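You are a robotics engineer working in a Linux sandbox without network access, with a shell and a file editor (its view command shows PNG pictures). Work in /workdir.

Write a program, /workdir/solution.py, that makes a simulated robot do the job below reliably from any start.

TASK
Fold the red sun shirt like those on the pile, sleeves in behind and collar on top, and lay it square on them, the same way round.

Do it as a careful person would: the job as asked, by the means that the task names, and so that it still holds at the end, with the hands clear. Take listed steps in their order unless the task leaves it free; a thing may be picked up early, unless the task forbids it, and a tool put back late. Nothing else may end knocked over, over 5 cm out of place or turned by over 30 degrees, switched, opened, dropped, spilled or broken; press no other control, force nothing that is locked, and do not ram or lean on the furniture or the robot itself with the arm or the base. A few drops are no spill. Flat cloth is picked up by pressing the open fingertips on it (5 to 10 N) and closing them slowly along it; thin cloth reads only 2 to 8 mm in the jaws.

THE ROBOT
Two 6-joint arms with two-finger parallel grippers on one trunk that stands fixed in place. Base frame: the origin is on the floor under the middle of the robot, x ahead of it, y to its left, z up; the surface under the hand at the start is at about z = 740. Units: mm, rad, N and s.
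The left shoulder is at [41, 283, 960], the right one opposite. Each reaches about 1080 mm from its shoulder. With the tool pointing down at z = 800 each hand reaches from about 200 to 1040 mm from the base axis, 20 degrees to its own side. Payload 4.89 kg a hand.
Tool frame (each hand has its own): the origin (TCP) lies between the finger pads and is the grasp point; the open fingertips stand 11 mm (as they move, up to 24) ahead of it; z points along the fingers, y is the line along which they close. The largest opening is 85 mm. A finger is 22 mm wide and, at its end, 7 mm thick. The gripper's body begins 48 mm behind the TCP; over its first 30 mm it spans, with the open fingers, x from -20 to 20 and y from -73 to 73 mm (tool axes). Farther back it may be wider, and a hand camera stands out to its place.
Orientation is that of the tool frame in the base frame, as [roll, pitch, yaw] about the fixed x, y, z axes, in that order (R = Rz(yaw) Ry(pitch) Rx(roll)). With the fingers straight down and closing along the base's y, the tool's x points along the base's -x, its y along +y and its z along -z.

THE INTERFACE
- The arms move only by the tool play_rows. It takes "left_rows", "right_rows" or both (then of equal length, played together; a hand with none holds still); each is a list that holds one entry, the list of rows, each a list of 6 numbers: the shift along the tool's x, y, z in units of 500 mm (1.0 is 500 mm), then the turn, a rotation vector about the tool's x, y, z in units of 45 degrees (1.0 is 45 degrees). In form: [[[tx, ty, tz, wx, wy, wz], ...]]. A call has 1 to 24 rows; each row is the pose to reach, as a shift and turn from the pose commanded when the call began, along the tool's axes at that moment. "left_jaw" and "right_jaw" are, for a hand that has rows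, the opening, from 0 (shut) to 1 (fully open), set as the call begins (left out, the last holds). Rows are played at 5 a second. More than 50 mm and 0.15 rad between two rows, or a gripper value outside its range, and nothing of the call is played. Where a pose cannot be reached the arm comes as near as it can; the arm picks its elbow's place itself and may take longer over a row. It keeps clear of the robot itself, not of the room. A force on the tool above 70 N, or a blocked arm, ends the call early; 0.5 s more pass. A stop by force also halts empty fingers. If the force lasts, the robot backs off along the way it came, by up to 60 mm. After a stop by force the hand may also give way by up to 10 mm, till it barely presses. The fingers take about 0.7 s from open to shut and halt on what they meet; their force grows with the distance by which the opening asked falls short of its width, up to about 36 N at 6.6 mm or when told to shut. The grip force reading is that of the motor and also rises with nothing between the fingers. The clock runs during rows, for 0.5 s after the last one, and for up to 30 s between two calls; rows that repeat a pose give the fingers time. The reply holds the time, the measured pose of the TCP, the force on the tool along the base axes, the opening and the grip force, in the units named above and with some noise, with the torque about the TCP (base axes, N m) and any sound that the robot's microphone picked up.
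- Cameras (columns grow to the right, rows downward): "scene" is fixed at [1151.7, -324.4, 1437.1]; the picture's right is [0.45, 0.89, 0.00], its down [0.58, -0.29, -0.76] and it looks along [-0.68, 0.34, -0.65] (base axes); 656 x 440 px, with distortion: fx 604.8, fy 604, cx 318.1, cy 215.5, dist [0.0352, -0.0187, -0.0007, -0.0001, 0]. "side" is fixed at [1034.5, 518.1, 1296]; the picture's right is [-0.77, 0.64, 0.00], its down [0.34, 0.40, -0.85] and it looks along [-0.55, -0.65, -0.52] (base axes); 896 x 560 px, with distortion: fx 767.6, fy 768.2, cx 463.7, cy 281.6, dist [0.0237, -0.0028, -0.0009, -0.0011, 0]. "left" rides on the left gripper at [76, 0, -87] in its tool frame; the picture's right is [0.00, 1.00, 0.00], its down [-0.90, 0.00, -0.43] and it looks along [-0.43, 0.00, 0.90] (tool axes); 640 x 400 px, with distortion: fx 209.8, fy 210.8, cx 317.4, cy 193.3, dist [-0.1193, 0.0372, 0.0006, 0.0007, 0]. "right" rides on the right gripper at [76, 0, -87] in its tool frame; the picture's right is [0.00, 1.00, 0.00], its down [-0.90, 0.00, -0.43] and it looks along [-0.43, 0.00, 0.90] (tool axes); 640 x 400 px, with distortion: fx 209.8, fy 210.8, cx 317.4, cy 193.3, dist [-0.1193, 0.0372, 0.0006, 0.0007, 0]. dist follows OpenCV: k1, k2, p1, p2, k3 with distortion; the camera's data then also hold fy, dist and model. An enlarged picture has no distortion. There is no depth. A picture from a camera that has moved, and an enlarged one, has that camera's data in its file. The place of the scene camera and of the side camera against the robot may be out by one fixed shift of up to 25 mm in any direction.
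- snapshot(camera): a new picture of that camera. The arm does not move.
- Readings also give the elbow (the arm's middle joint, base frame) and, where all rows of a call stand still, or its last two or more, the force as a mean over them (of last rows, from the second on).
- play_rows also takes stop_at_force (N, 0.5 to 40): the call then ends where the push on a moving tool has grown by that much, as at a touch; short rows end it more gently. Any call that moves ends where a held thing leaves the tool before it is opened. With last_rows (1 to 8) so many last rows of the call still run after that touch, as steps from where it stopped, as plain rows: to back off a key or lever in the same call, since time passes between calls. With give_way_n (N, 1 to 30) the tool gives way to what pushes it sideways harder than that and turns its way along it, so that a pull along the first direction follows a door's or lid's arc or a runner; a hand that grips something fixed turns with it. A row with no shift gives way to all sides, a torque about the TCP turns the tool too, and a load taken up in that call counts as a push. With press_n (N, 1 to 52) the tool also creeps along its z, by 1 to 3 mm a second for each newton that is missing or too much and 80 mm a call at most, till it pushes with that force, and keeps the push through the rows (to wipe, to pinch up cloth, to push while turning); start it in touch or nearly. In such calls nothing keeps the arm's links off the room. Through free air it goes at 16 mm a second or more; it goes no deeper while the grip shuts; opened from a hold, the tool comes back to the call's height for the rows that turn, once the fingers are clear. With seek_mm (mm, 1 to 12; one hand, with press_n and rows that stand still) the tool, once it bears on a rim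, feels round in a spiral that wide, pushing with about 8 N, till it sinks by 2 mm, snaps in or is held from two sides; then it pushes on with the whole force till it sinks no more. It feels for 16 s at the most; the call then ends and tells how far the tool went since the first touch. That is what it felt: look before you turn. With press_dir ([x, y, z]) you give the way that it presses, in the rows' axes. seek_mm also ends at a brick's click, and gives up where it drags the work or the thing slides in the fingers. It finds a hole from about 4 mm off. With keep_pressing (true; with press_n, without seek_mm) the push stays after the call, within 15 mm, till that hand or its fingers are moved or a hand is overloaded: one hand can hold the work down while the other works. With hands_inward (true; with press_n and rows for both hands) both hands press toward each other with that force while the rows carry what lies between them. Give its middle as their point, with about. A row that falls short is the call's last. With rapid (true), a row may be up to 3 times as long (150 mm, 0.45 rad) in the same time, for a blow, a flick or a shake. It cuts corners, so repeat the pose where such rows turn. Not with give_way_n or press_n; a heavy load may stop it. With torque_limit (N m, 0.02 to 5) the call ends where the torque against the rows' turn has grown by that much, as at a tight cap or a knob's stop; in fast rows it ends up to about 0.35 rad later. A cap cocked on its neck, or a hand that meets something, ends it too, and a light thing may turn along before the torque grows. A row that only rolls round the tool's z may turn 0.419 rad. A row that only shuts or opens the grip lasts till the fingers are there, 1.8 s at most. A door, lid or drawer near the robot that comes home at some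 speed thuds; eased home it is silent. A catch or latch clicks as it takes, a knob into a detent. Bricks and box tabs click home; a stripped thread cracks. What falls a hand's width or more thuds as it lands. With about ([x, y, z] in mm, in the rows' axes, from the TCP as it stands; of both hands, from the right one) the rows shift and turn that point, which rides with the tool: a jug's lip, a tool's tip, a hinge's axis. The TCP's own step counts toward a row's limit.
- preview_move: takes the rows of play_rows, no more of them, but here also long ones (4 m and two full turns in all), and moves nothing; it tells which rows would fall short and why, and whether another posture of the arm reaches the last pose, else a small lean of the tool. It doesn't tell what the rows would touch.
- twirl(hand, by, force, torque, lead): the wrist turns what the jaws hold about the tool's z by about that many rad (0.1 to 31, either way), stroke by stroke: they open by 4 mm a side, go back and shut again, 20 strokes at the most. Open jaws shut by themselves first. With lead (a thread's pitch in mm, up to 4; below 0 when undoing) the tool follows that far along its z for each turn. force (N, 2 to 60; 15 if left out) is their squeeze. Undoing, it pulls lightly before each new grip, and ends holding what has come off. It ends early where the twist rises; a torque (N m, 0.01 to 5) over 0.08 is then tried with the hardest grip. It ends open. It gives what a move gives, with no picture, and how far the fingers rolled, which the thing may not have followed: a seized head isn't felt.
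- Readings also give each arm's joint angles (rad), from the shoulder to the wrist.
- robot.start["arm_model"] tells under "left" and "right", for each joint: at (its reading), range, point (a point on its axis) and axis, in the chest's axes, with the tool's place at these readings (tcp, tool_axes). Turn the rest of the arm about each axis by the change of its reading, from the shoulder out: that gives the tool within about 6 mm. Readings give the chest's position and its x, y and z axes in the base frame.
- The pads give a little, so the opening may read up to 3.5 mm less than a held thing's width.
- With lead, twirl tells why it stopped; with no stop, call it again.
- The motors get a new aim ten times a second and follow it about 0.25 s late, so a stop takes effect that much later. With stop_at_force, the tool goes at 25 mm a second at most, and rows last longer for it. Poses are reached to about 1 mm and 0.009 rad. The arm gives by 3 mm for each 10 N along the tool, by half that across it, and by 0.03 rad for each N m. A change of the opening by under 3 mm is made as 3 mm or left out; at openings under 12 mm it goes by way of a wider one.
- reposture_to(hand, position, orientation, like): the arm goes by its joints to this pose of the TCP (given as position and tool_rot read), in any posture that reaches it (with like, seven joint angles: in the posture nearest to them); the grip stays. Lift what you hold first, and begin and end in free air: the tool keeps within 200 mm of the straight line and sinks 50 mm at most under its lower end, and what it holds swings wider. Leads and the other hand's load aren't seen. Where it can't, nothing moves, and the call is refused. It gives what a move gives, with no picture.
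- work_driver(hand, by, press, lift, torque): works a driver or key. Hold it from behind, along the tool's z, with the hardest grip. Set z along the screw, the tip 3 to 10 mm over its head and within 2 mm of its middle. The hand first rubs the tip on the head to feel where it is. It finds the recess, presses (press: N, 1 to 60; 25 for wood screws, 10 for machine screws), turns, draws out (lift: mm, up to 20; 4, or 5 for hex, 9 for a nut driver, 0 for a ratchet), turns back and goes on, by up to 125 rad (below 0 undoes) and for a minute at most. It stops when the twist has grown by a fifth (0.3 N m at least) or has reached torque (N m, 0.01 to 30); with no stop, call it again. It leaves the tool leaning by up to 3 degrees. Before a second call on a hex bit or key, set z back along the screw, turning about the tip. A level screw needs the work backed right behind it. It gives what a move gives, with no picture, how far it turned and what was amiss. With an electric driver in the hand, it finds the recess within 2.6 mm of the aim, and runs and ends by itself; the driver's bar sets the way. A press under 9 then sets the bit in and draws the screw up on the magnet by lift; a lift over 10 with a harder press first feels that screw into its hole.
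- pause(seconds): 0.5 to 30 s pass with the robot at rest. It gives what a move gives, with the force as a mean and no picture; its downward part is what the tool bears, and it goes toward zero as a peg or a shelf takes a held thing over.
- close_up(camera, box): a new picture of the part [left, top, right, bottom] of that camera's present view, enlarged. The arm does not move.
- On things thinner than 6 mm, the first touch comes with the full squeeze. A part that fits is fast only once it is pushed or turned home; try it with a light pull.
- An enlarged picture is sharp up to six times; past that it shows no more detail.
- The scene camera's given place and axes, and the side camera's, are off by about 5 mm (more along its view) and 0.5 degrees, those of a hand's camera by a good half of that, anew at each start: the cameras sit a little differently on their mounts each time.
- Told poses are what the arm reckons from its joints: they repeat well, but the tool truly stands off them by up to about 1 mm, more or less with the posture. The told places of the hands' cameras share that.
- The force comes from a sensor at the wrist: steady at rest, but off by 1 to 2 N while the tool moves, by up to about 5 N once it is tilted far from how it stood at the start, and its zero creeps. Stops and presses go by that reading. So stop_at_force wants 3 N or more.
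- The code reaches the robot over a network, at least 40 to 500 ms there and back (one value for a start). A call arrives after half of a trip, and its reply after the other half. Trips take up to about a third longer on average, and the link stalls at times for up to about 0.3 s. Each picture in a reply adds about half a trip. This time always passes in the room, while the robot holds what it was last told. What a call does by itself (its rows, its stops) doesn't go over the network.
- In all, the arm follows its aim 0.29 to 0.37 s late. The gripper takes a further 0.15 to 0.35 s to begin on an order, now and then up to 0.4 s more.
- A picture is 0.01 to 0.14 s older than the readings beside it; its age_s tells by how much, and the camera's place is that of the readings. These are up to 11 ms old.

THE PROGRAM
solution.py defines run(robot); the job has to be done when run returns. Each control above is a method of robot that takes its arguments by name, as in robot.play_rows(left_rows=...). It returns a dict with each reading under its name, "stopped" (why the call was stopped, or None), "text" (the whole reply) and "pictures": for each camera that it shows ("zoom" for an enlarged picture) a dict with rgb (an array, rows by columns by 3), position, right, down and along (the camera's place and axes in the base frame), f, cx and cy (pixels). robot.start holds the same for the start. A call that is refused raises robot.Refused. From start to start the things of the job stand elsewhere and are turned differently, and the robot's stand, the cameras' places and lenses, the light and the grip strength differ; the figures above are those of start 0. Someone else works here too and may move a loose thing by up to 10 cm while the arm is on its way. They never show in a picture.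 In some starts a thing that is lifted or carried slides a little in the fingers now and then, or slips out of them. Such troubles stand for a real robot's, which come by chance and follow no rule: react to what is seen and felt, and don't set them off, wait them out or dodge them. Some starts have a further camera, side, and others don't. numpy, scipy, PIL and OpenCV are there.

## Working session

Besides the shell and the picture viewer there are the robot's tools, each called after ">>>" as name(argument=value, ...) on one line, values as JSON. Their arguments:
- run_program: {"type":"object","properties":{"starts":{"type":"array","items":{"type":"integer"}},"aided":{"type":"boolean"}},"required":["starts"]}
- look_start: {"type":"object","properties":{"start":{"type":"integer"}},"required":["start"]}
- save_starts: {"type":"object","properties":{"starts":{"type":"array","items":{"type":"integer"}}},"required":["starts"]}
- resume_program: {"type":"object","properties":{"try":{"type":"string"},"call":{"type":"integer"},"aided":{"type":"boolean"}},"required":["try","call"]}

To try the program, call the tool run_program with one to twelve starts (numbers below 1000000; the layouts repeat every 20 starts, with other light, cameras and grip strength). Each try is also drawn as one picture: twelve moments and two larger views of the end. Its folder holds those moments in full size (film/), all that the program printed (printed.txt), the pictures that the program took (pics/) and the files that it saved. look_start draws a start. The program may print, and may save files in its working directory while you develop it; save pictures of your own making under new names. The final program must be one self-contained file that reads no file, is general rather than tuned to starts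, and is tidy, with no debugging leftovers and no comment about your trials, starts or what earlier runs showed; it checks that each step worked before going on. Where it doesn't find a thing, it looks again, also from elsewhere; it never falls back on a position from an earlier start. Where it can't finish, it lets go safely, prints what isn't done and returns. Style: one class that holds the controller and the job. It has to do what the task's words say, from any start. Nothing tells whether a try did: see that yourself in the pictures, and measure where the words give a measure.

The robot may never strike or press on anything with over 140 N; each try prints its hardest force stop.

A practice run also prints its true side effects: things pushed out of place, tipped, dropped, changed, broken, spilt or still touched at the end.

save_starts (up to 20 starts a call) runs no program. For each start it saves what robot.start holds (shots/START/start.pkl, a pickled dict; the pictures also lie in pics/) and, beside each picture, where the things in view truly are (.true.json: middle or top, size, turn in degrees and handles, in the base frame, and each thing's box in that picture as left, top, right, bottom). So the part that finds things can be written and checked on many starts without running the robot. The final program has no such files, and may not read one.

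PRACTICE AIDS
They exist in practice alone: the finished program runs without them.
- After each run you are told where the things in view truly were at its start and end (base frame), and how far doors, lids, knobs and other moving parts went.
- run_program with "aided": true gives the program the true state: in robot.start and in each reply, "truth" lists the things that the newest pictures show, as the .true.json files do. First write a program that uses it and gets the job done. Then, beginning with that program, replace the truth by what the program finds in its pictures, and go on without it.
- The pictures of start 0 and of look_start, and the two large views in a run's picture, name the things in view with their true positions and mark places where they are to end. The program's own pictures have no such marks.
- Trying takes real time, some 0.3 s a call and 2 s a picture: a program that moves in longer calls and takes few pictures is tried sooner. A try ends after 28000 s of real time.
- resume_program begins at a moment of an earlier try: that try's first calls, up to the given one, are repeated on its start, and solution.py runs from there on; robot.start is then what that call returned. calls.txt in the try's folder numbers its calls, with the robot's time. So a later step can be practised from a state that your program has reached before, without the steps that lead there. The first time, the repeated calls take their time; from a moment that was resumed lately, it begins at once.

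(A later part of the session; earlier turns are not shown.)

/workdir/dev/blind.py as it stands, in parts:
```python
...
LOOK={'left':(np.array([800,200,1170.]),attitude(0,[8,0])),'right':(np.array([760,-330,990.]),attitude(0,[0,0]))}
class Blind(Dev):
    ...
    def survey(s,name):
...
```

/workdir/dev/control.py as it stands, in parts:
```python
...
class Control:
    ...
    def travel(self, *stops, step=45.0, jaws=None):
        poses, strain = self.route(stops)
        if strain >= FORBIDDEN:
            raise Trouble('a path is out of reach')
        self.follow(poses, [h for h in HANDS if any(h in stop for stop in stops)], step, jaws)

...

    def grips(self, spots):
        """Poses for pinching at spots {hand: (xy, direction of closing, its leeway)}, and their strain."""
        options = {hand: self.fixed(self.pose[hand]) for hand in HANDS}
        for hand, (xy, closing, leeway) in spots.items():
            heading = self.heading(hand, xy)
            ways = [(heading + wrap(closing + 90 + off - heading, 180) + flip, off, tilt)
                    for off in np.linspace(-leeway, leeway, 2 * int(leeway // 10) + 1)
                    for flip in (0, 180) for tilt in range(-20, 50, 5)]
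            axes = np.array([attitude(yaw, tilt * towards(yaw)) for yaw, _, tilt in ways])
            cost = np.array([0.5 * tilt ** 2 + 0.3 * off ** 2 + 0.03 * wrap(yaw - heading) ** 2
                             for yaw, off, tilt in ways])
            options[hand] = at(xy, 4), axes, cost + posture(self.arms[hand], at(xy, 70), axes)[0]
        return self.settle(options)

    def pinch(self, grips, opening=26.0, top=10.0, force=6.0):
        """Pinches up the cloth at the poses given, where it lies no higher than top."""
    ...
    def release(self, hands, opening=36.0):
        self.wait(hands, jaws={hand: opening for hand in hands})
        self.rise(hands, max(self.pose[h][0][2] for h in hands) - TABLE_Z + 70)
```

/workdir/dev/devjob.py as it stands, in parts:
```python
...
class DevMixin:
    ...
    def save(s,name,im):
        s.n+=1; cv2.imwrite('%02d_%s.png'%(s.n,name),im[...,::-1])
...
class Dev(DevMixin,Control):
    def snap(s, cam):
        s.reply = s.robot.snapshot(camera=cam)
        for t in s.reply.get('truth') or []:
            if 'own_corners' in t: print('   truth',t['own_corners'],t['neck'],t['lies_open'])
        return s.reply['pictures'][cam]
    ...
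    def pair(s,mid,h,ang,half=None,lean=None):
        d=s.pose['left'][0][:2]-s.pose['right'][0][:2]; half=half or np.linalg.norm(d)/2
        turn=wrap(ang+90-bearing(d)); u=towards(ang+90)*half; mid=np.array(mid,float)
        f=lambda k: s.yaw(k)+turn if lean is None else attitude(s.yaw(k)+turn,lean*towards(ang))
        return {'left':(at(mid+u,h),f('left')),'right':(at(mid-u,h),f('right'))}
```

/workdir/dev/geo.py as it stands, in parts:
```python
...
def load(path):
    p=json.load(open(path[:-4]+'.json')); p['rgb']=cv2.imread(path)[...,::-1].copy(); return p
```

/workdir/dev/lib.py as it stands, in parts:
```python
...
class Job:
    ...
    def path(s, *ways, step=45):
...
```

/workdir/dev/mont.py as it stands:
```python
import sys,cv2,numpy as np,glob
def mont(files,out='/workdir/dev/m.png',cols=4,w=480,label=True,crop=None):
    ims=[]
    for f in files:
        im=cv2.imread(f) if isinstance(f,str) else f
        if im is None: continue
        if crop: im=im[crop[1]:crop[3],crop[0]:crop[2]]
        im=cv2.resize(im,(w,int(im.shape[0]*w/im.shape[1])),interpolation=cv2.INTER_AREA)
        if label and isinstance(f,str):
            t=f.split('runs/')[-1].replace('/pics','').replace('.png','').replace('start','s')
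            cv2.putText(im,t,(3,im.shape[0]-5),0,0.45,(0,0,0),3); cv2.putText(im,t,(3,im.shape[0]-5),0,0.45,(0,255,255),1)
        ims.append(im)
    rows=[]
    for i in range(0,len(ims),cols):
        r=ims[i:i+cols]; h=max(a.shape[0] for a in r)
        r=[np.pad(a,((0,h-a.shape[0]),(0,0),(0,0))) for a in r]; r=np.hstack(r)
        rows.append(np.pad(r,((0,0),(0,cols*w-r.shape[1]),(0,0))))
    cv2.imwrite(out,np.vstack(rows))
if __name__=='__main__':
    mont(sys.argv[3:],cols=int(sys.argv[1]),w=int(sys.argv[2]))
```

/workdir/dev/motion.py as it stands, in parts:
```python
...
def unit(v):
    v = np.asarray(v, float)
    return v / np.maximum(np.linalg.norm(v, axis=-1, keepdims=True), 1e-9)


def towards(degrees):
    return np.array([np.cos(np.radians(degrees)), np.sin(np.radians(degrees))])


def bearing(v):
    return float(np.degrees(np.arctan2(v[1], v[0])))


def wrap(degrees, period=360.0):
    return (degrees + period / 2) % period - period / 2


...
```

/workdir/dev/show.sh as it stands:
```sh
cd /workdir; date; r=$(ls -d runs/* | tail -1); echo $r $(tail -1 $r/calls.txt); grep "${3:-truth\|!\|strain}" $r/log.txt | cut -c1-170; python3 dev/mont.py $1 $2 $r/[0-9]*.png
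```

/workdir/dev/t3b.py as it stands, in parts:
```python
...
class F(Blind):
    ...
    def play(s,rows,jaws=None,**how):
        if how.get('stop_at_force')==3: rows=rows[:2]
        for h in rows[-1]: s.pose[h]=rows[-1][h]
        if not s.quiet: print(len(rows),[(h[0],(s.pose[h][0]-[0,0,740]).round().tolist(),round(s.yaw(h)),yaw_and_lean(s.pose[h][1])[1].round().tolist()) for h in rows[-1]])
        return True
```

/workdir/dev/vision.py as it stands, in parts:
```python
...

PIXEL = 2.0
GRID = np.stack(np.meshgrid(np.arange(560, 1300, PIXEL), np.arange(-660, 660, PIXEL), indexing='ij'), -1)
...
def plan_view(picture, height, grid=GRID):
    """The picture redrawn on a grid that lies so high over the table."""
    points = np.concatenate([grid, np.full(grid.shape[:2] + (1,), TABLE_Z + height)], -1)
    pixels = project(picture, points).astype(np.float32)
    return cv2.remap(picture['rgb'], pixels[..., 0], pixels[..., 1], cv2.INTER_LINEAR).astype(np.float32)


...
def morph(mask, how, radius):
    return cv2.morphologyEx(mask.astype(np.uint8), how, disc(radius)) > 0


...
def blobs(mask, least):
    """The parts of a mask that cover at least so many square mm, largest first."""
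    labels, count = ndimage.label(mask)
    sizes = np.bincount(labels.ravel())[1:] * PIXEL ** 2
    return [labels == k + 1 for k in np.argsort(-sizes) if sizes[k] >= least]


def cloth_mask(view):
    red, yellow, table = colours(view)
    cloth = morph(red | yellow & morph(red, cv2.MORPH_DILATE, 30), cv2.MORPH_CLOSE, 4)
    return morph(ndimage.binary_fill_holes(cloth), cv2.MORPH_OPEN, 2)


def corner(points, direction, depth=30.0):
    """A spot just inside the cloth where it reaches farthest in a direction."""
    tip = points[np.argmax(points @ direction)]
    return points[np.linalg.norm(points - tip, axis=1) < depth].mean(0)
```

```bash
cd /workdir; cat > dev/exp2.py <<'EOF'
from blind import *
def go(s,real=True):
    st=pickle.load(open('/workdir/runs/016_start0/st05.pkl','rb')); s.pile=st['pile']; s.pile_y=-200
    pts=GRID[blobs(cloth_mask(plan_view(st['p'],6))&~morph(s.pile,cv2.MORPH_DILATE,10),6000)[0]]
    spots={'left':corner(pts,towards(40),26),'right':corner(pts,towards(-50),26)}
    def take(spots):
        g,c=s.grips({h:(spots[h],bearing(spots['left']-spots['right']),90) for h in HANDS}); print('strain',c,spots)
        s.pinch(g,top=10)
        return (spots['left']+spots['right'])/2,np.linalg.norm(spots['left']-spots['right'])/2,bearing(spots['left']-spots['right'])-90
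    mid,half,ang0=take(spots)
    hang=np.array([800,120])
    s.travel(s.pair(mid+unit(hang-mid)*30,80,ang0,half*0.97),s.pair(hang,330,-5,half*.95),s.pair(hang,455,-5,half*.95,15))
    s.play([{k:(at(hang+sg*towards(85)*h,455),s.pose[k][1]) for k,sg in (('left',1),('right',-1))} for h in np.linspace(half*.95,200,8)[1:]],stop_at_force=3)
    half=np.linalg.norm(s.pose['left'][0]-s.pose['right'][0])/2-6; print('taut',2*half)
    if real: s.save('air',s.snap('left')['rgb']); s.save('air',s.snap('right')['rgb'])
    s.travel(s.pair([850,200],455,-90,half),s.pair([850,430],445,-90,half),s.pair([850,420],395,-90,half),s.pair([850,70],70,-90,half),s.pair([850,-30],15,-90,half),step=48)
    spots={'right':s.pose['left'][0][:2].copy(),'left':s.pose['right'][0][:2].copy()}
    s.release(HANDS)
    if real:
        pts=s.survey('swap'); spots={'right':corner(pts,towards(-45),26),'left':corner(pts,towards(-135),26)}
    else: s.travel(LOOK)
    mid,half2,ang0=take(spots)
    s.travel(s.pair(mid+[0,30],80,ang0,half2*.97),s.pair([850,130],300,60,half2*.95),s.pair(hang,455,-5,half2*.95,15))
    s.play([{k:(at(hang+sg*towards(85)*h,455),s.pose[k][1]) for k,sg in (('left',1),('right',-1))} for h in np.linspace(half2*.95,200,8)[1:]],stop_at_force=3)
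    half=np.linalg.norm(s.pose['left'][0]-s.pose['right'][0])/2-6; print('taut',2*half)
    if real: s.save('air',s.snap('left')['rgb']); s.save('air',s.snap('right')['rgb'])
    s.travel(s.pair([900,80],450,-5,half,70))
    s.travel(s.pair([1085,70],440,-5,half),s.pair([1085,70],395,-5,half),s.pair([745,90],70,-3,half),s.pair([680,95],25,-1,half),s.pair([638,95],14,0,half,30),step=48)
    s.release(HANDS)
    if real: s.survey('final')
if __name__=='__main__':
    from t3b import F
    f=F(); f.travel(LOOK); f.quiet=False; go(f,False)
EOF
cat > solution.py <<'EOF'
import sys; sys.path.insert(0,'/workdir/dev')
from exp2 import *
def run(robot):
    try: go(Blind(robot))
    except Exception:
        import traceback; print(traceback.format_exc())
EOF
cd dev; python3 exp2.py
```

```text
strain 0.0 {'left': array([947.3375, 237.7875]), 'right': array([917.94805195, -48.23376623])}
12 [('l', [947.0, 238.0, 24.0], -6, [5.0, -1.0]), ('r', [918.0, -48.0, 24.0], 4, [10.0, 1.0])]
3 [('l', [947.0, 238.0, -4.0], -6, [5.0, -1.0])]
2 [('l', [947.0, 238.0, -4.0], -6, [5.0, -1.0])]
3 [('r', [918.0, -48.0, -4.0], 4, [10.0, 1.0])]
2 [('r', [918.0, -48.0, -4.0], 4, [10.0, 1.0])]Traceback (most recent call last):
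  File "/workdir/dev/exp2.py", line 33, in <module>
    f=F(); f.travel(LOOK); f.quiet=False; go(f,False)
                                          ~~^^^^^^^^^
  File "/workdir/dev/exp2.py", line 12, in go
    s.travel(s.pair(mid+unit(hang-mid)*30,80,ang0,half*0.97),s.pair(hang,330,-5,half*.95),s.pair(hang,455,-5,half*.95,15))
    ~~~~~~~~^^^^^^^^^^^^^^^^^^^^^^^^^^^^^^^^^^^^^^^^^^^^^^^^^^^^^^^^^^^^^^^^^^^^^^^^^^^^^^^^^^^^^^^^^^^^^^^^^^^^^^^^^^^^^^
  File "/workdir/dev/control.py", line 127, in travel
    raise Trouble('a path is out of reach')
motion.Trouble: a path is out of reach
```

```bash
cd /workdir/dev; sed -i 's/hang=np.array(\[800,120\])/hang=np.array([770,100])/; s/,\*\.95,15)/XX/' exp2.py; python3 exp2.py
```

```text
strain 0.0 {'left': array([947.3375, 237.7875]), 'right': array([917.94805195, -48.23376623])}
12 [('l', [947.0, 238.0, 24.0], -6, [5.0, -1.0]), ('r', [918.0, -48.0, 24.0], 4, [10.0, 1.0])]
3 [('l', [947.0, 238.0, -4.0], -6, [5.0, -1.0])]
2 [('l', [947.0, 238.0, -4.0], -6, [5.0, -1.0])]
3 [('r', [918.0, -48.0, -4.0], 4, [10.0, 1.0])]
2 [('r', [918.0, -48.0, -4.0], 4, [10.0, 1.0])]
14 [('l', [782.0, 236.0, 455.0], -5, [15.0, -1.0]), ('r', [758.0, -36.0, 455.0], 5, [15.0, -1.0])]
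2 [('l', [783.0, 254.0, 455.0], -5, [15.0, -1.0]), ('r', [757.0, -54.0, 455.0], 5, [15.0, -1.0])]
taut 297.39347325584
24 [('l', [999.0, 362.0, 341.0], -90, [30.0, -7.0]), ('r', [701.0, 362.0, 341.0], -80, [21.0, 34.0])]
14 [('l', [999.0, -30.0, 15.0], -90, [34.0, -22.0]), ('r', [701.0, -30.0, 15.0], -80, [13.0, 8.0])]
2 [('l', [999.0, -30.0, 15.0], -90, [34.0, -22.0]), ('r', [701.0, -30.0, 15.0], -80, [13.0, 8.0])]
2 [('l', [999.0, -30.0, 85.0], -90, [32.0, -26.0]), ('r', [701.0, -30.0, 85.0], -80, [9.0, 5.0])]
13 [('l', [800.0, 200.0, 430.0], 0, [8.0, 0.0]), ('r', [760.0, -330.0, 250.0], 0, [0.0, 0.0])]
strain 0.0 {'right': array([998.69673663, -30.        ]), 'left': array([701.30326337, -30.        ])}
17 [('l', [701.0, -30.0, 24.0], -90, [0.0, 0.0]), ('r', [999.0, -30.0, 24.0], 50, [22.0, 27.0])]
3 [('l', [701.0, -30.0, -4.0], -90, [0.0, 0.0])]
2 [('l', [701.0, -30.0, -4.0], -90, [0.0, 0.0])]
3 [('r', [999.0, -30.0, -4.0], 50, [22.0, 27.0])]
2 [('r', [999.0, -30.0, -4.0], 50, [22.0, 27.0])]Traceback (most recent call last):
  File "/workdir/dev/exp2.py", line 33, in <module>
    f=F(); f.travel(LOOK); f.quiet=False; go(f,False)
                                          ~~^^^^^^^^^
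  File "/workdir/dev/exp2.py", line 23, in go
    s.travel(s.pair(mid+[0,30],80,ang0,half2*.97),s.pair([850,130],300,60,half2*.95),s.pair(hang,455,-5,half2*.95,15))
    ~~~~~~~~^^^^^^^^^^^^^^^^^^^^^^^^^^^^^^^^^^^^^^^^^^^^^^^^^^^^^^^^^^^^^^^^^^^^^^^^^^^^^^^^^^^^^^^^^^^^^^^^^^^^^^^^^^
  File "/workdir/dev/control.py", line 127, in travel
    raise Trouble('a path is out of reach')
motion.Trouble: a path is out of reach
```

```bash
cd /workdir/dev; python3 - <<'EOF'
s=open('control.py').read()
s=s.replace("def grips(self, spots):","def grips(self, spots, turn=0.0):")
s=s.replace("0.03 * wrap(yaw - heading) ** 2","0.1 * wrap(yaw + turn - heading) ** 2")
open('control.py','w').write(s)
s=open('exp2.py').read()
s=s.replace("90) for h in HANDS}); print","90) for h in HANDS},-wrap(bearing(spots['left']-spots['right'])-90)); print")
s=s.replace("s.pair(mid+[0,30],80,ang0,half2*.97),s.pair([850,130],300,60,half2*.95)","s.pair(mid+[-10,15],80,ang0,half2*.97),s.pair([800,60],280,50,half2*.95)")
open('exp2.py','w').write(s)
EOF
python3 exp2.py | tail -16
```

```text
2 [('l', [999.0, -30.0, 85.0], -90, [32.0, -26.0]), ('r', [701.0, -30.0, 85.0], -80, [9.0, 5.0])]
13 [('l', [800.0, 200.0, 430.0], 0, [8.0, 0.0]), ('r', [760.0, -330.0, 250.0], 0, [0.0, 0.0])]
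strain 7.246323429072097 {'right': array([998.69673663, -30.        ]), 'left': array([701.30326337, -30.        ])}
14 [('l', [701.0, -30.0, 24.0], 80, [0.0, 0.0]), ('r', [999.0, -30.0, 24.0], 60, [20.0, 35.0])]
3 [('l', [701.0, -30.0, -4.0], 80, [0.0, 0.0])]
2 [('l', [701.0, -30.0, -4.0], 80, [0.0, 0.0])]
3 [('r', [999.0, -30.0, -4.0], 60, [20.0, 35.0])]
2 [('r', [999.0, -30.0, -4.0], 60, [20.0, 35.0])]
17 [('l', [782.0, 241.0, 455.0], -15, [15.0, -1.0]), ('r', [758.0, -41.0, 455.0], -35, [15.0, -1.0])]
2 [('l', [784.0, 257.0, 455.0], -15, [15.0, -1.0]), ('r', [756.0, -57.0, 455.0], -35, [15.0, -1.0])]
taut 304.0884282807486
8 [('l', [913.0, 231.0, 450.0], -15, [70.0, -6.0]), ('r', [887.0, -71.0, 450.0], -35, [70.0, -6.0])]
24 [('l', [811.0, 238.0, 124.0], -13, [-0.0, 0.0]), ('r', [793.0, -65.0, 124.0], -33, [0.0, 0.0])]
8 [('l', [638.0, 247.0, 14.0], -10, [30.0, 0.0]), ('r', [638.0, -57.0, 14.0], -30, [30.0, -0.0])]
2 [('l', [638.0, 247.0, 14.0], -10, [30.0, 0.0]), ('r', [638.0, -57.0, 14.0], -30, [30.0, -0.0])]
2 [('l', [638.0, 247.0, 84.0], -10, [16.0, 0.0]), ('r', [638.0, -57.0, 84.0], -30, [18.0, -0.0])]
```

```bash
cd /workdir/dev; python3 - <<'EOF'
s=open('exp2.py').read()
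s=s.replace("s.pair([745,90],70,-3,half),s.pair([680,95],25,-1,half),s.pair([638,95],14,0,half,30)","s.pair([745,90],70,-3,half,45),s.pair([680,95],25,-1,half,40),s.pair([638,95],14,0,half,40)")
open('exp2.py','w').write(s)
EOF
python3 exp2.py | tail -4
```

```text
24 [('l', [811.0, 238.0, 124.0], -13, [21.0, 0.0]), ('r', [793.0, -65.0, 124.0], -33, [22.0, -0.0])]
7 [('l', [638.0, 247.0, 14.0], -10, [40.0, 0.0]), ('r', [638.0, -57.0, 14.0], -30, [40.0, 0.0])]
2 [('l', [638.0, 247.0, 14.0], -10, [40.0, 0.0]), ('r', [638.0, -57.0, 14.0], -30, [40.0, 0.0])]
3 [('l', [638.0, 247.0, 84.0], -10, [21.0, -1.0]), ('r', [638.0, -57.0, 84.0], -30, [18.0, -0.0])]
```

>>> resume_program(try="016_start0", call=55, aided=true)

```text
start 0: the program ran to its end; ended at 216 s after 33 calls; force stops 0; side effects: none; picture: runs/017_start0/film.png
truly, at the start (base frame, mm): red sun shirt middle [822.0, 9.0, 766.0], its own corners (two of the hem, then the upper outer ends) [[840.0, 1.0, 741.0], [806.0, 60.0, 741.0], [784.0, 96.0, 745.0], [888.0, -64.0, 741.0]], the middle of its top edge [822.0, 124.0, 741.0], 24% lying open; folded sun shirt middle [832.0, -353.0, 771.0], turned -72.0 degrees; folded sun shirt middle [845.0, -353.0, 750.0], turned -74.0 degrees
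truly, at the end (base frame, mm): red sun shirt middle [849.0, 105.0, 745.0], its own corners (two of the hem, then the upper outer ends) [[643.0, -56.0, 742.0], [638.0, 249.0, 746.0], [952.0, 264.0, 741.0], [941.0, -59.0, 741.0]], the middle of its top edge [1046.0, 113.0, 742.0], 90% lying open; folded sun shirt middle [832.0, -353.0, 771.0], turned -72.0 degrees; folded sun shirt middle [845.0, -353.0, 750.0], turned -74.0 degrees
```

```bash
cd /workdir; bash dev/show.sh 3 640 "truth\|taut\|Trouble\|Error\|!"
```

```text
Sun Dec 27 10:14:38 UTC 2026
runs/017_start0 88 215.5 s close_up
taut 296.46669128415573
   truth [[789.0, 253.0, 1194.0], [765.0, -54.0, 1197.0], [758.0, -61.0, 856.0], [775.0, 267.0, 875.0]] [760.0, 123.0, 806.0] 0.17
   truth [[789.0, 253.0, 1193.0], [765.0, -54.0, 1197.0], [757.0, -58.0, 856.0], [780.0, 264.0, 876.0]] [759.0, 124.0, 806.0] 0.17
   truth [[1013.0, -40.0, 745.0], [707.0, -48.0, 751.0], [668.0, 282.0, 741.0], [1007.0, 273.0, 741.0]] [850.0, 373.0, 742.0] 0.91
taut 303.13231931078855
   truth [[751.0, -49.0, 1185.0], [782.0, 258.0, 1198.0], [790.0, 283.0, 872.0], [738.0, -38.0, 848.0]] [795.0, 137.0, 797.0] 0.14
   truth [[751.0, -49.0, 1185.0], [782.0, 258.0, 1198.0], [789.0, 284.0, 873.0], [736.0, -34.0, 848.0]] [797.0, 137.0, 797.0] 0.14
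   truth [[643.0, -56.0, 742.0], [638.0, 249.0, 746.0], [952.0, 264.0, 741.0], [941.0, -59.0, 741.0]] [1046.0, 113.0, 742.0] 0.9
```

View /workdir/dev/m.png

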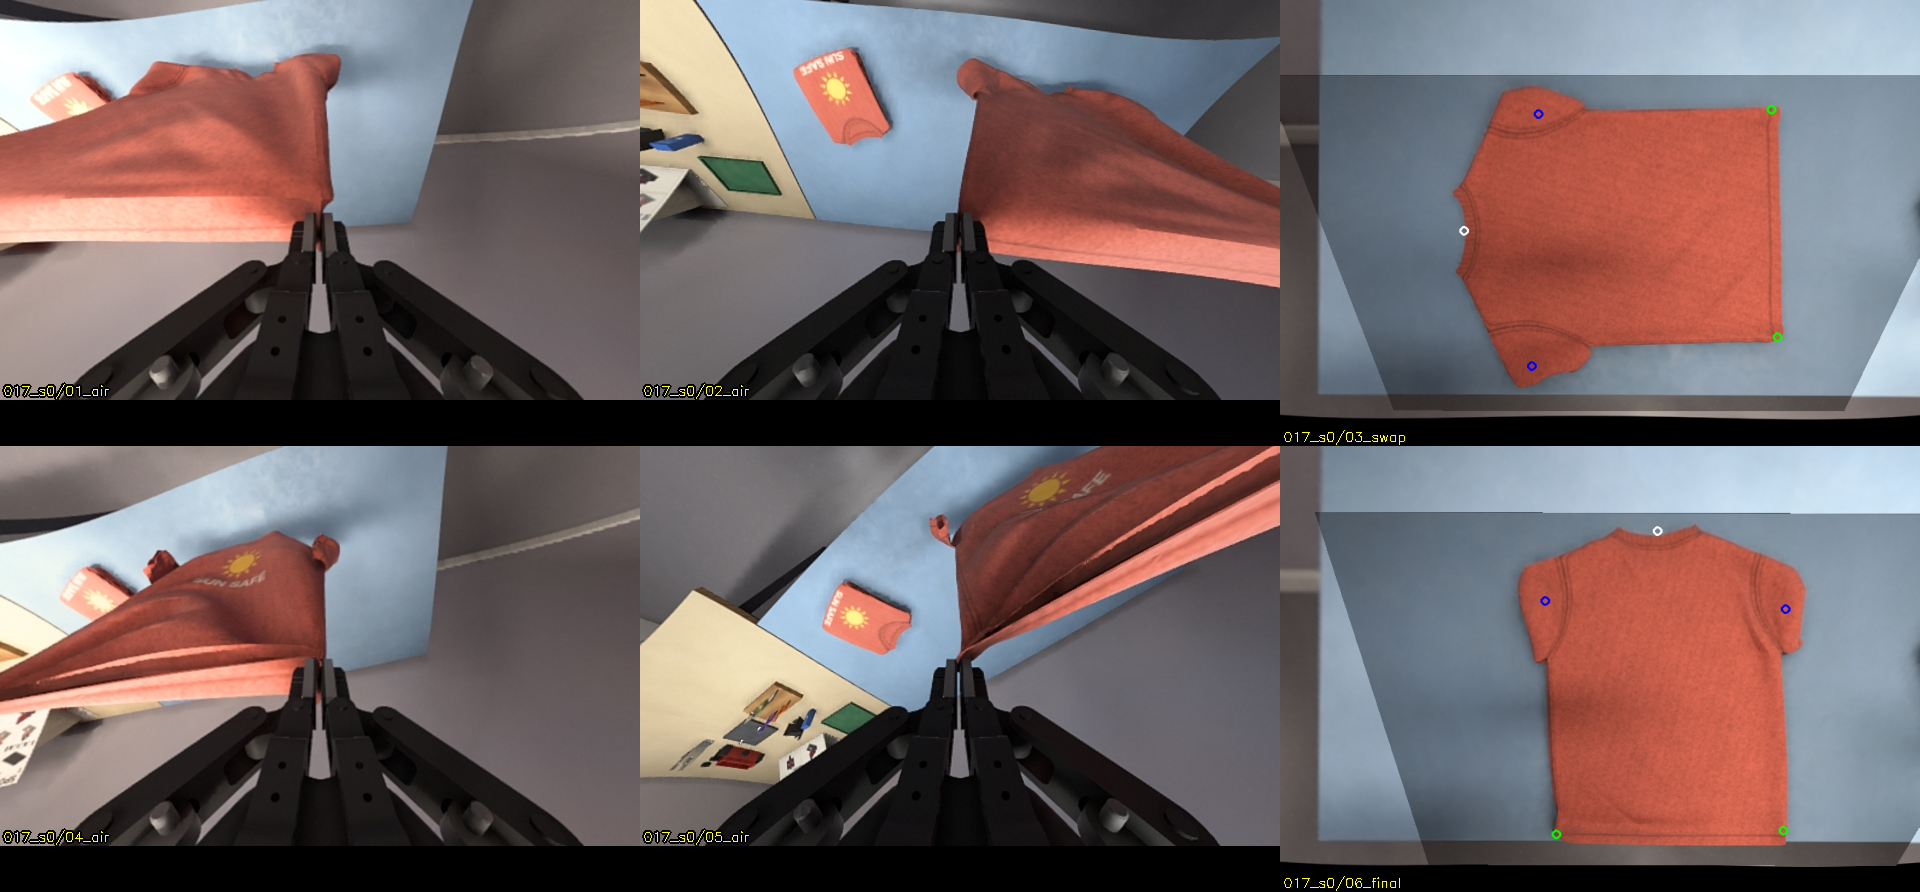

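```bash
cd /workdir
cat > dev/t4.py <<'EOF'
from vision import *
import pickle,sys
from mont import mont
ims=[]
for f,o,ang in [('017_start0/st06',(1046,113),0),('017_start0/st03',(850,373),90),('016_start4/st06',None,None)]:
    s=pickle.load(open('/workdir/runs/%s.pkl'%f,'rb')); tr=s['truth']; print(tr)
    o=tr[1][:2]; ang=bearing(o-tr[0][:2,:2].mean(0))
    U,V=np.meshgrid(np.arange(40,-460,-.75),np.arange(290,-290,-.75),indexing='ij')
    g=o+U[...,None]*towards(ang)+V[...,None]*towards(ang+90)
    im=plan_view(s['z'],4,g).astype('u1')[...,::-1].copy()
    for u in range(0,-451,-50):
        for v in range(-250,251,50): cv2.drawMarker(im,(int((290-v)/.75),int((40-u)/.75)),(0,255,0),cv2.MARKER_CROSS,5,1)
    ims.append(im)
cv2.imwrite('m.png',np.hstack(ims)[:, :])
EOF
cd dev; python3 t4.py
```

```text
(array([[643., -56., 742.],
       [638., 249., 746.],
       [952., 264., 741.],
       [941., -59., 741.]]), array([1046.,  113.,  742.]))
(array([[1013.,  -40.,  745.],
       [ 707.,  -48.,  751.],
       [ 668.,  282.,  741.],
       [1007.,  273.,  741.]]), array([850., 373., 742.]))
(array([[ 953.,  331.,  742.],
       [ 665.,  281.,  752.],
       [ 656.,  -68.,  760.],
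       [1046.,   46.,  741.]]), array([ 851., -100.,  742.]))
```

View /workdir/dev/m.png

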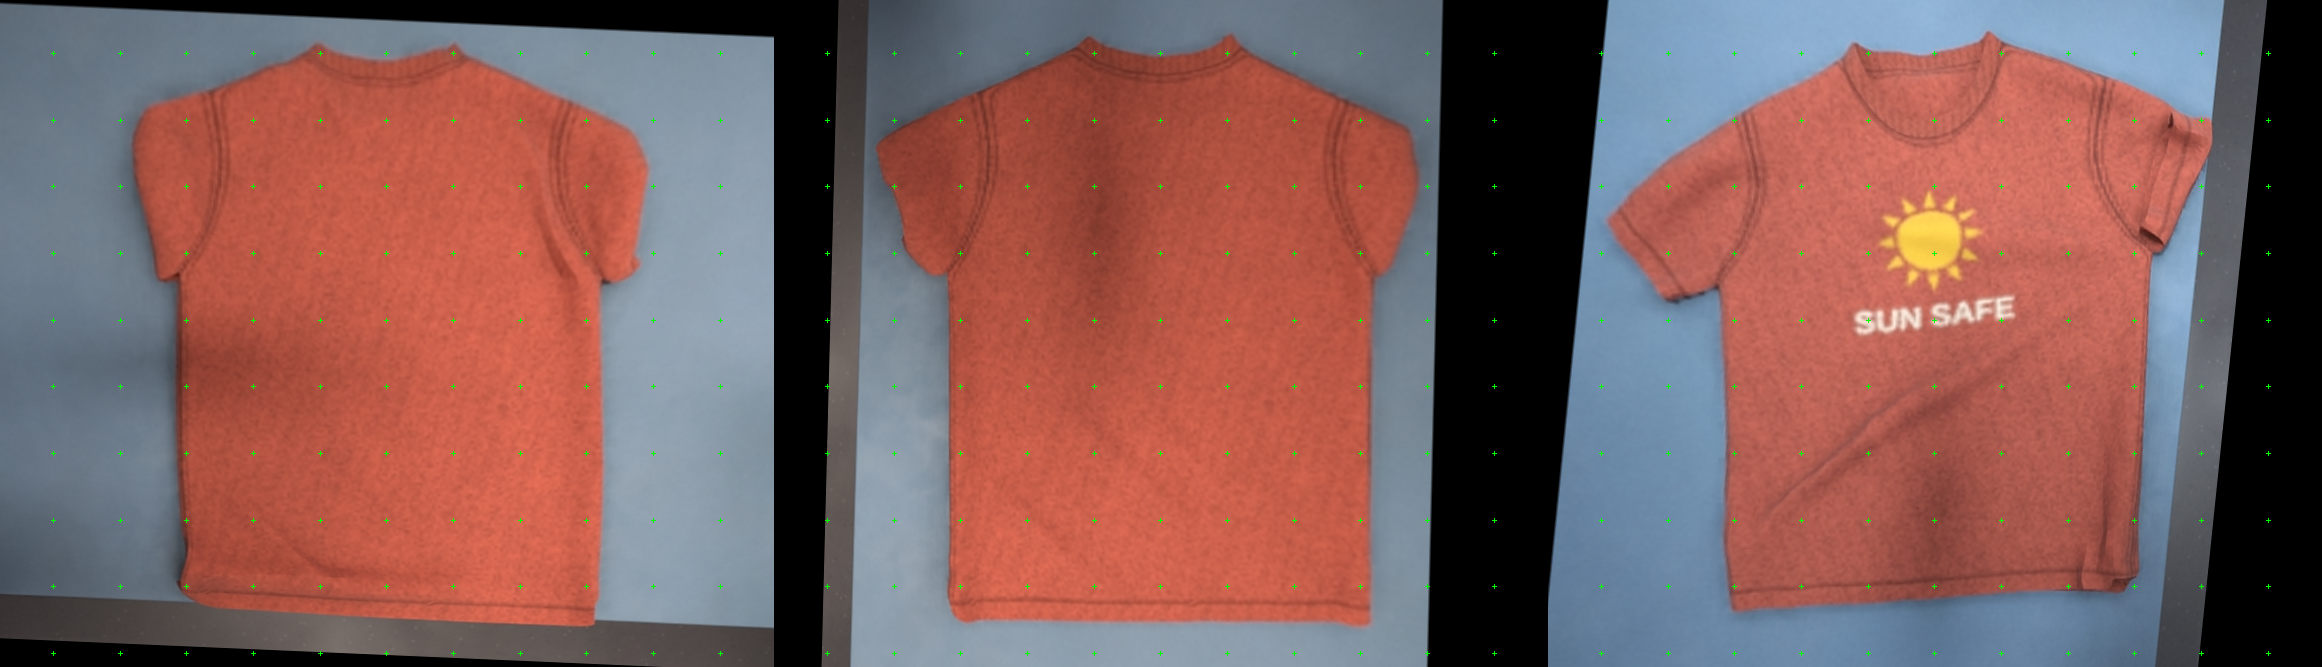

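```bash
cd /workdir/dev; sed -i 's/^PIXEL = 2.0/PIXEL = 1.5/' vision.py; cat > shape.py <<'EOF'
from vision import *

TURNS = 12


def lookup(image, points):
    """The image's values at points of the table."""
    cells = np.clip(np.rint((points - GRID[0, 0]) / PIXEL).astype(int), 0, np.array(GRID.shape[:2]) - 1)
    return image[..., cells[..., 0], cells[..., 1]]


def depth_map(mask):
    """How far each cell lies inside the mask's outline, in mm; below zero outside."""
    inside, outside = (cv2.distanceTransform(m.astype(np.uint8), cv2.DIST_L2, 5) for m in (mask, ~mask))
    return PIXEL * np.where(mask, inside - 0.5, 0.5 - outside)


def seam_maps(view, depth):
    """For each of TURNS directions, how plainly (0 to 1) a thin dark line runs that way at each cell."""
    inner = (depth > 3).astype(np.float32)
    light = np.log(view[..., 0] + view[..., 1] + 10)
    filled = cv2.GaussianBlur(light * inner, (0, 0), 2) / (cv2.GaussianBlur(inner, (0, 0), 2) + 1e-4)
    light = np.where(inner > 0, light, filled)
    offsets = np.stack(np.mgrid[-10:11, -10:11], -1) * PIXEL
    maps = []
    for angle in np.arange(TURNS) * 180 / TURNS:
        along, across = offsets @ towards(angle) / 6.0, offsets @ towards(angle + 90) / 1.6
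        bell = np.exp(-(along ** 2 + across ** 2) / 2)
        kernel = bell * (across ** 2 - (bell * across ** 2).sum() / bell.sum()) / bell.sum()
        maps.append(np.clip((cv2.filter2D(light, -1, kernel) - 0.012) / 0.012, 0, 1) * (depth > 6))
    return np.array(maps, np.float32)


def outline(mask):
    """The mask's outline as evenly spaced points, 3 mm apart."""
    contours = cv2.findContours(mask.astype(np.uint8), cv2.RETR_EXTERNAL, cv2.CHAIN_APPROX_NONE)[0]
    cells = max(contours, key=len)[:, 0]
    ring = ndimage.gaussian_filter1d(GRID[cells[:, 1], cells[:, 0]], 1.5, axis=0, mode='wrap')
    run = np.cumsum(np.linalg.norm(ring - np.roll(ring, 1, 0), axis=1))
    return np.stack([np.interp(np.arange(run[0], run[-1], 3.0), run, ring[:, k]) for k in (0, 1)], -1)


def line(*corners):
    """Points about 8 mm apart along a chain of corners."""
    pieces = [np.linspace(a, b, max(2, int(np.hypot(*np.subtract(b, a)) / 8)), endpoint=False)
              for a, b in zip(corners, corners[1:])]
    return np.concatenate(pieces + [[corners[-1]]])


def placed(points, origins, firsts, seconds):
    """Pattern points set down in each of several frames."""
    return origins[:, None] + points[:, :1] * firsts[:, None] + points[:, 1:] * seconds[:, None]


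def on_edge(depth, points, slack):
    """The share of each line of points that lies on the cloth's outline."""
    return np.exp(-(lookup(depth, points) / slack) ** 2).mean(-1)


def on_seam(seams, points, slack):
    """The share of each line of points that has a seam running along it."""
    ahead = unit(np.gradient(points, axis=-2))
    turn = np.rint(np.arctan2(ahead[..., 1], ahead[..., 0]) / np.pi * TURNS).astype(int) % TURNS
    near = points + np.arange(-slack, slack + 0.1, PIXEL)[:, None, None, None] * ahead[..., ::-1] * [-1, 1]
    cells = np.clip(np.rint((near - GRID[0, 0]) / PIXEL).astype(int), 0, np.array(GRID.shape[:2]) - 1)
    return seams[turn, cells[..., 0], cells[..., 1]].max(0).mean(-1)
EOF
cat > data.py <<'EOF'
from shape import *
import pickle,glob,os
def load(f):
    s=pickle.load(open(f,'rb'))
    wide=plan_view(s['p'],6); view=plan_view(s['z'],6)
    valid=morph(view.sum(2)>0,cv2.MORPH_ERODE,3); view[~valid]=wide[~valid]
    parts=blobs(cloth_mask(view),6000)
    c=s['truth'][1][:2]*0.4+s['truth'][0][:,:2].mean(0)*0.6
    m=min(parts,key=lambda m:np.linalg.norm(GRID[m].mean(0)-c))
    d=depth_map(m)
    return dict(name=f.split('runs/')[1].replace('_start','s').replace('/st','-')[:-4],view=view,mask=m,depth=d,seams=seam_maps(view,d),truth=s['truth'],held=s.get('held'))
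def px(p): return (int((600-p[1])/PIXEL),int((1160-p[0])/PIXEL))
def canvas(im):
    i0=int((1160-560)/PIXEL); j0=int((600+660)/PIXEL)
    im=im[:i0,:j0][::-1,::-1][:380,:520]
    return np.ascontiguousarray(im[...,::-1].astype('u1'))
def files(pat='016'): return sorted(glob.glob('/workdir/runs/%s*/st*.pkl'%pat))
EOF
cat > t4.py <<'EOF'
from data import *
from mont import mont
import time
ims=[]
for k,n in [(1,2),(4,5),(6,2),(2,4),(10,6),(1,7),(9,3),(7,6),(11,4),(3,6),(5,5),(2,5)]:
    t=time.time(); s=load('/workdir/runs/016_start%d/st%02d.pkl'%(k,n))
    v=s['view']*0.6; v[...,1]+=s['seams'].max(0)*150; ims.append(canvas(v.clip(0,255)))
print(time.time()-t)
mont(ims,cols=4,w=500)
EOF
python3 t4.py
```

```text
0.24222087860107422
```

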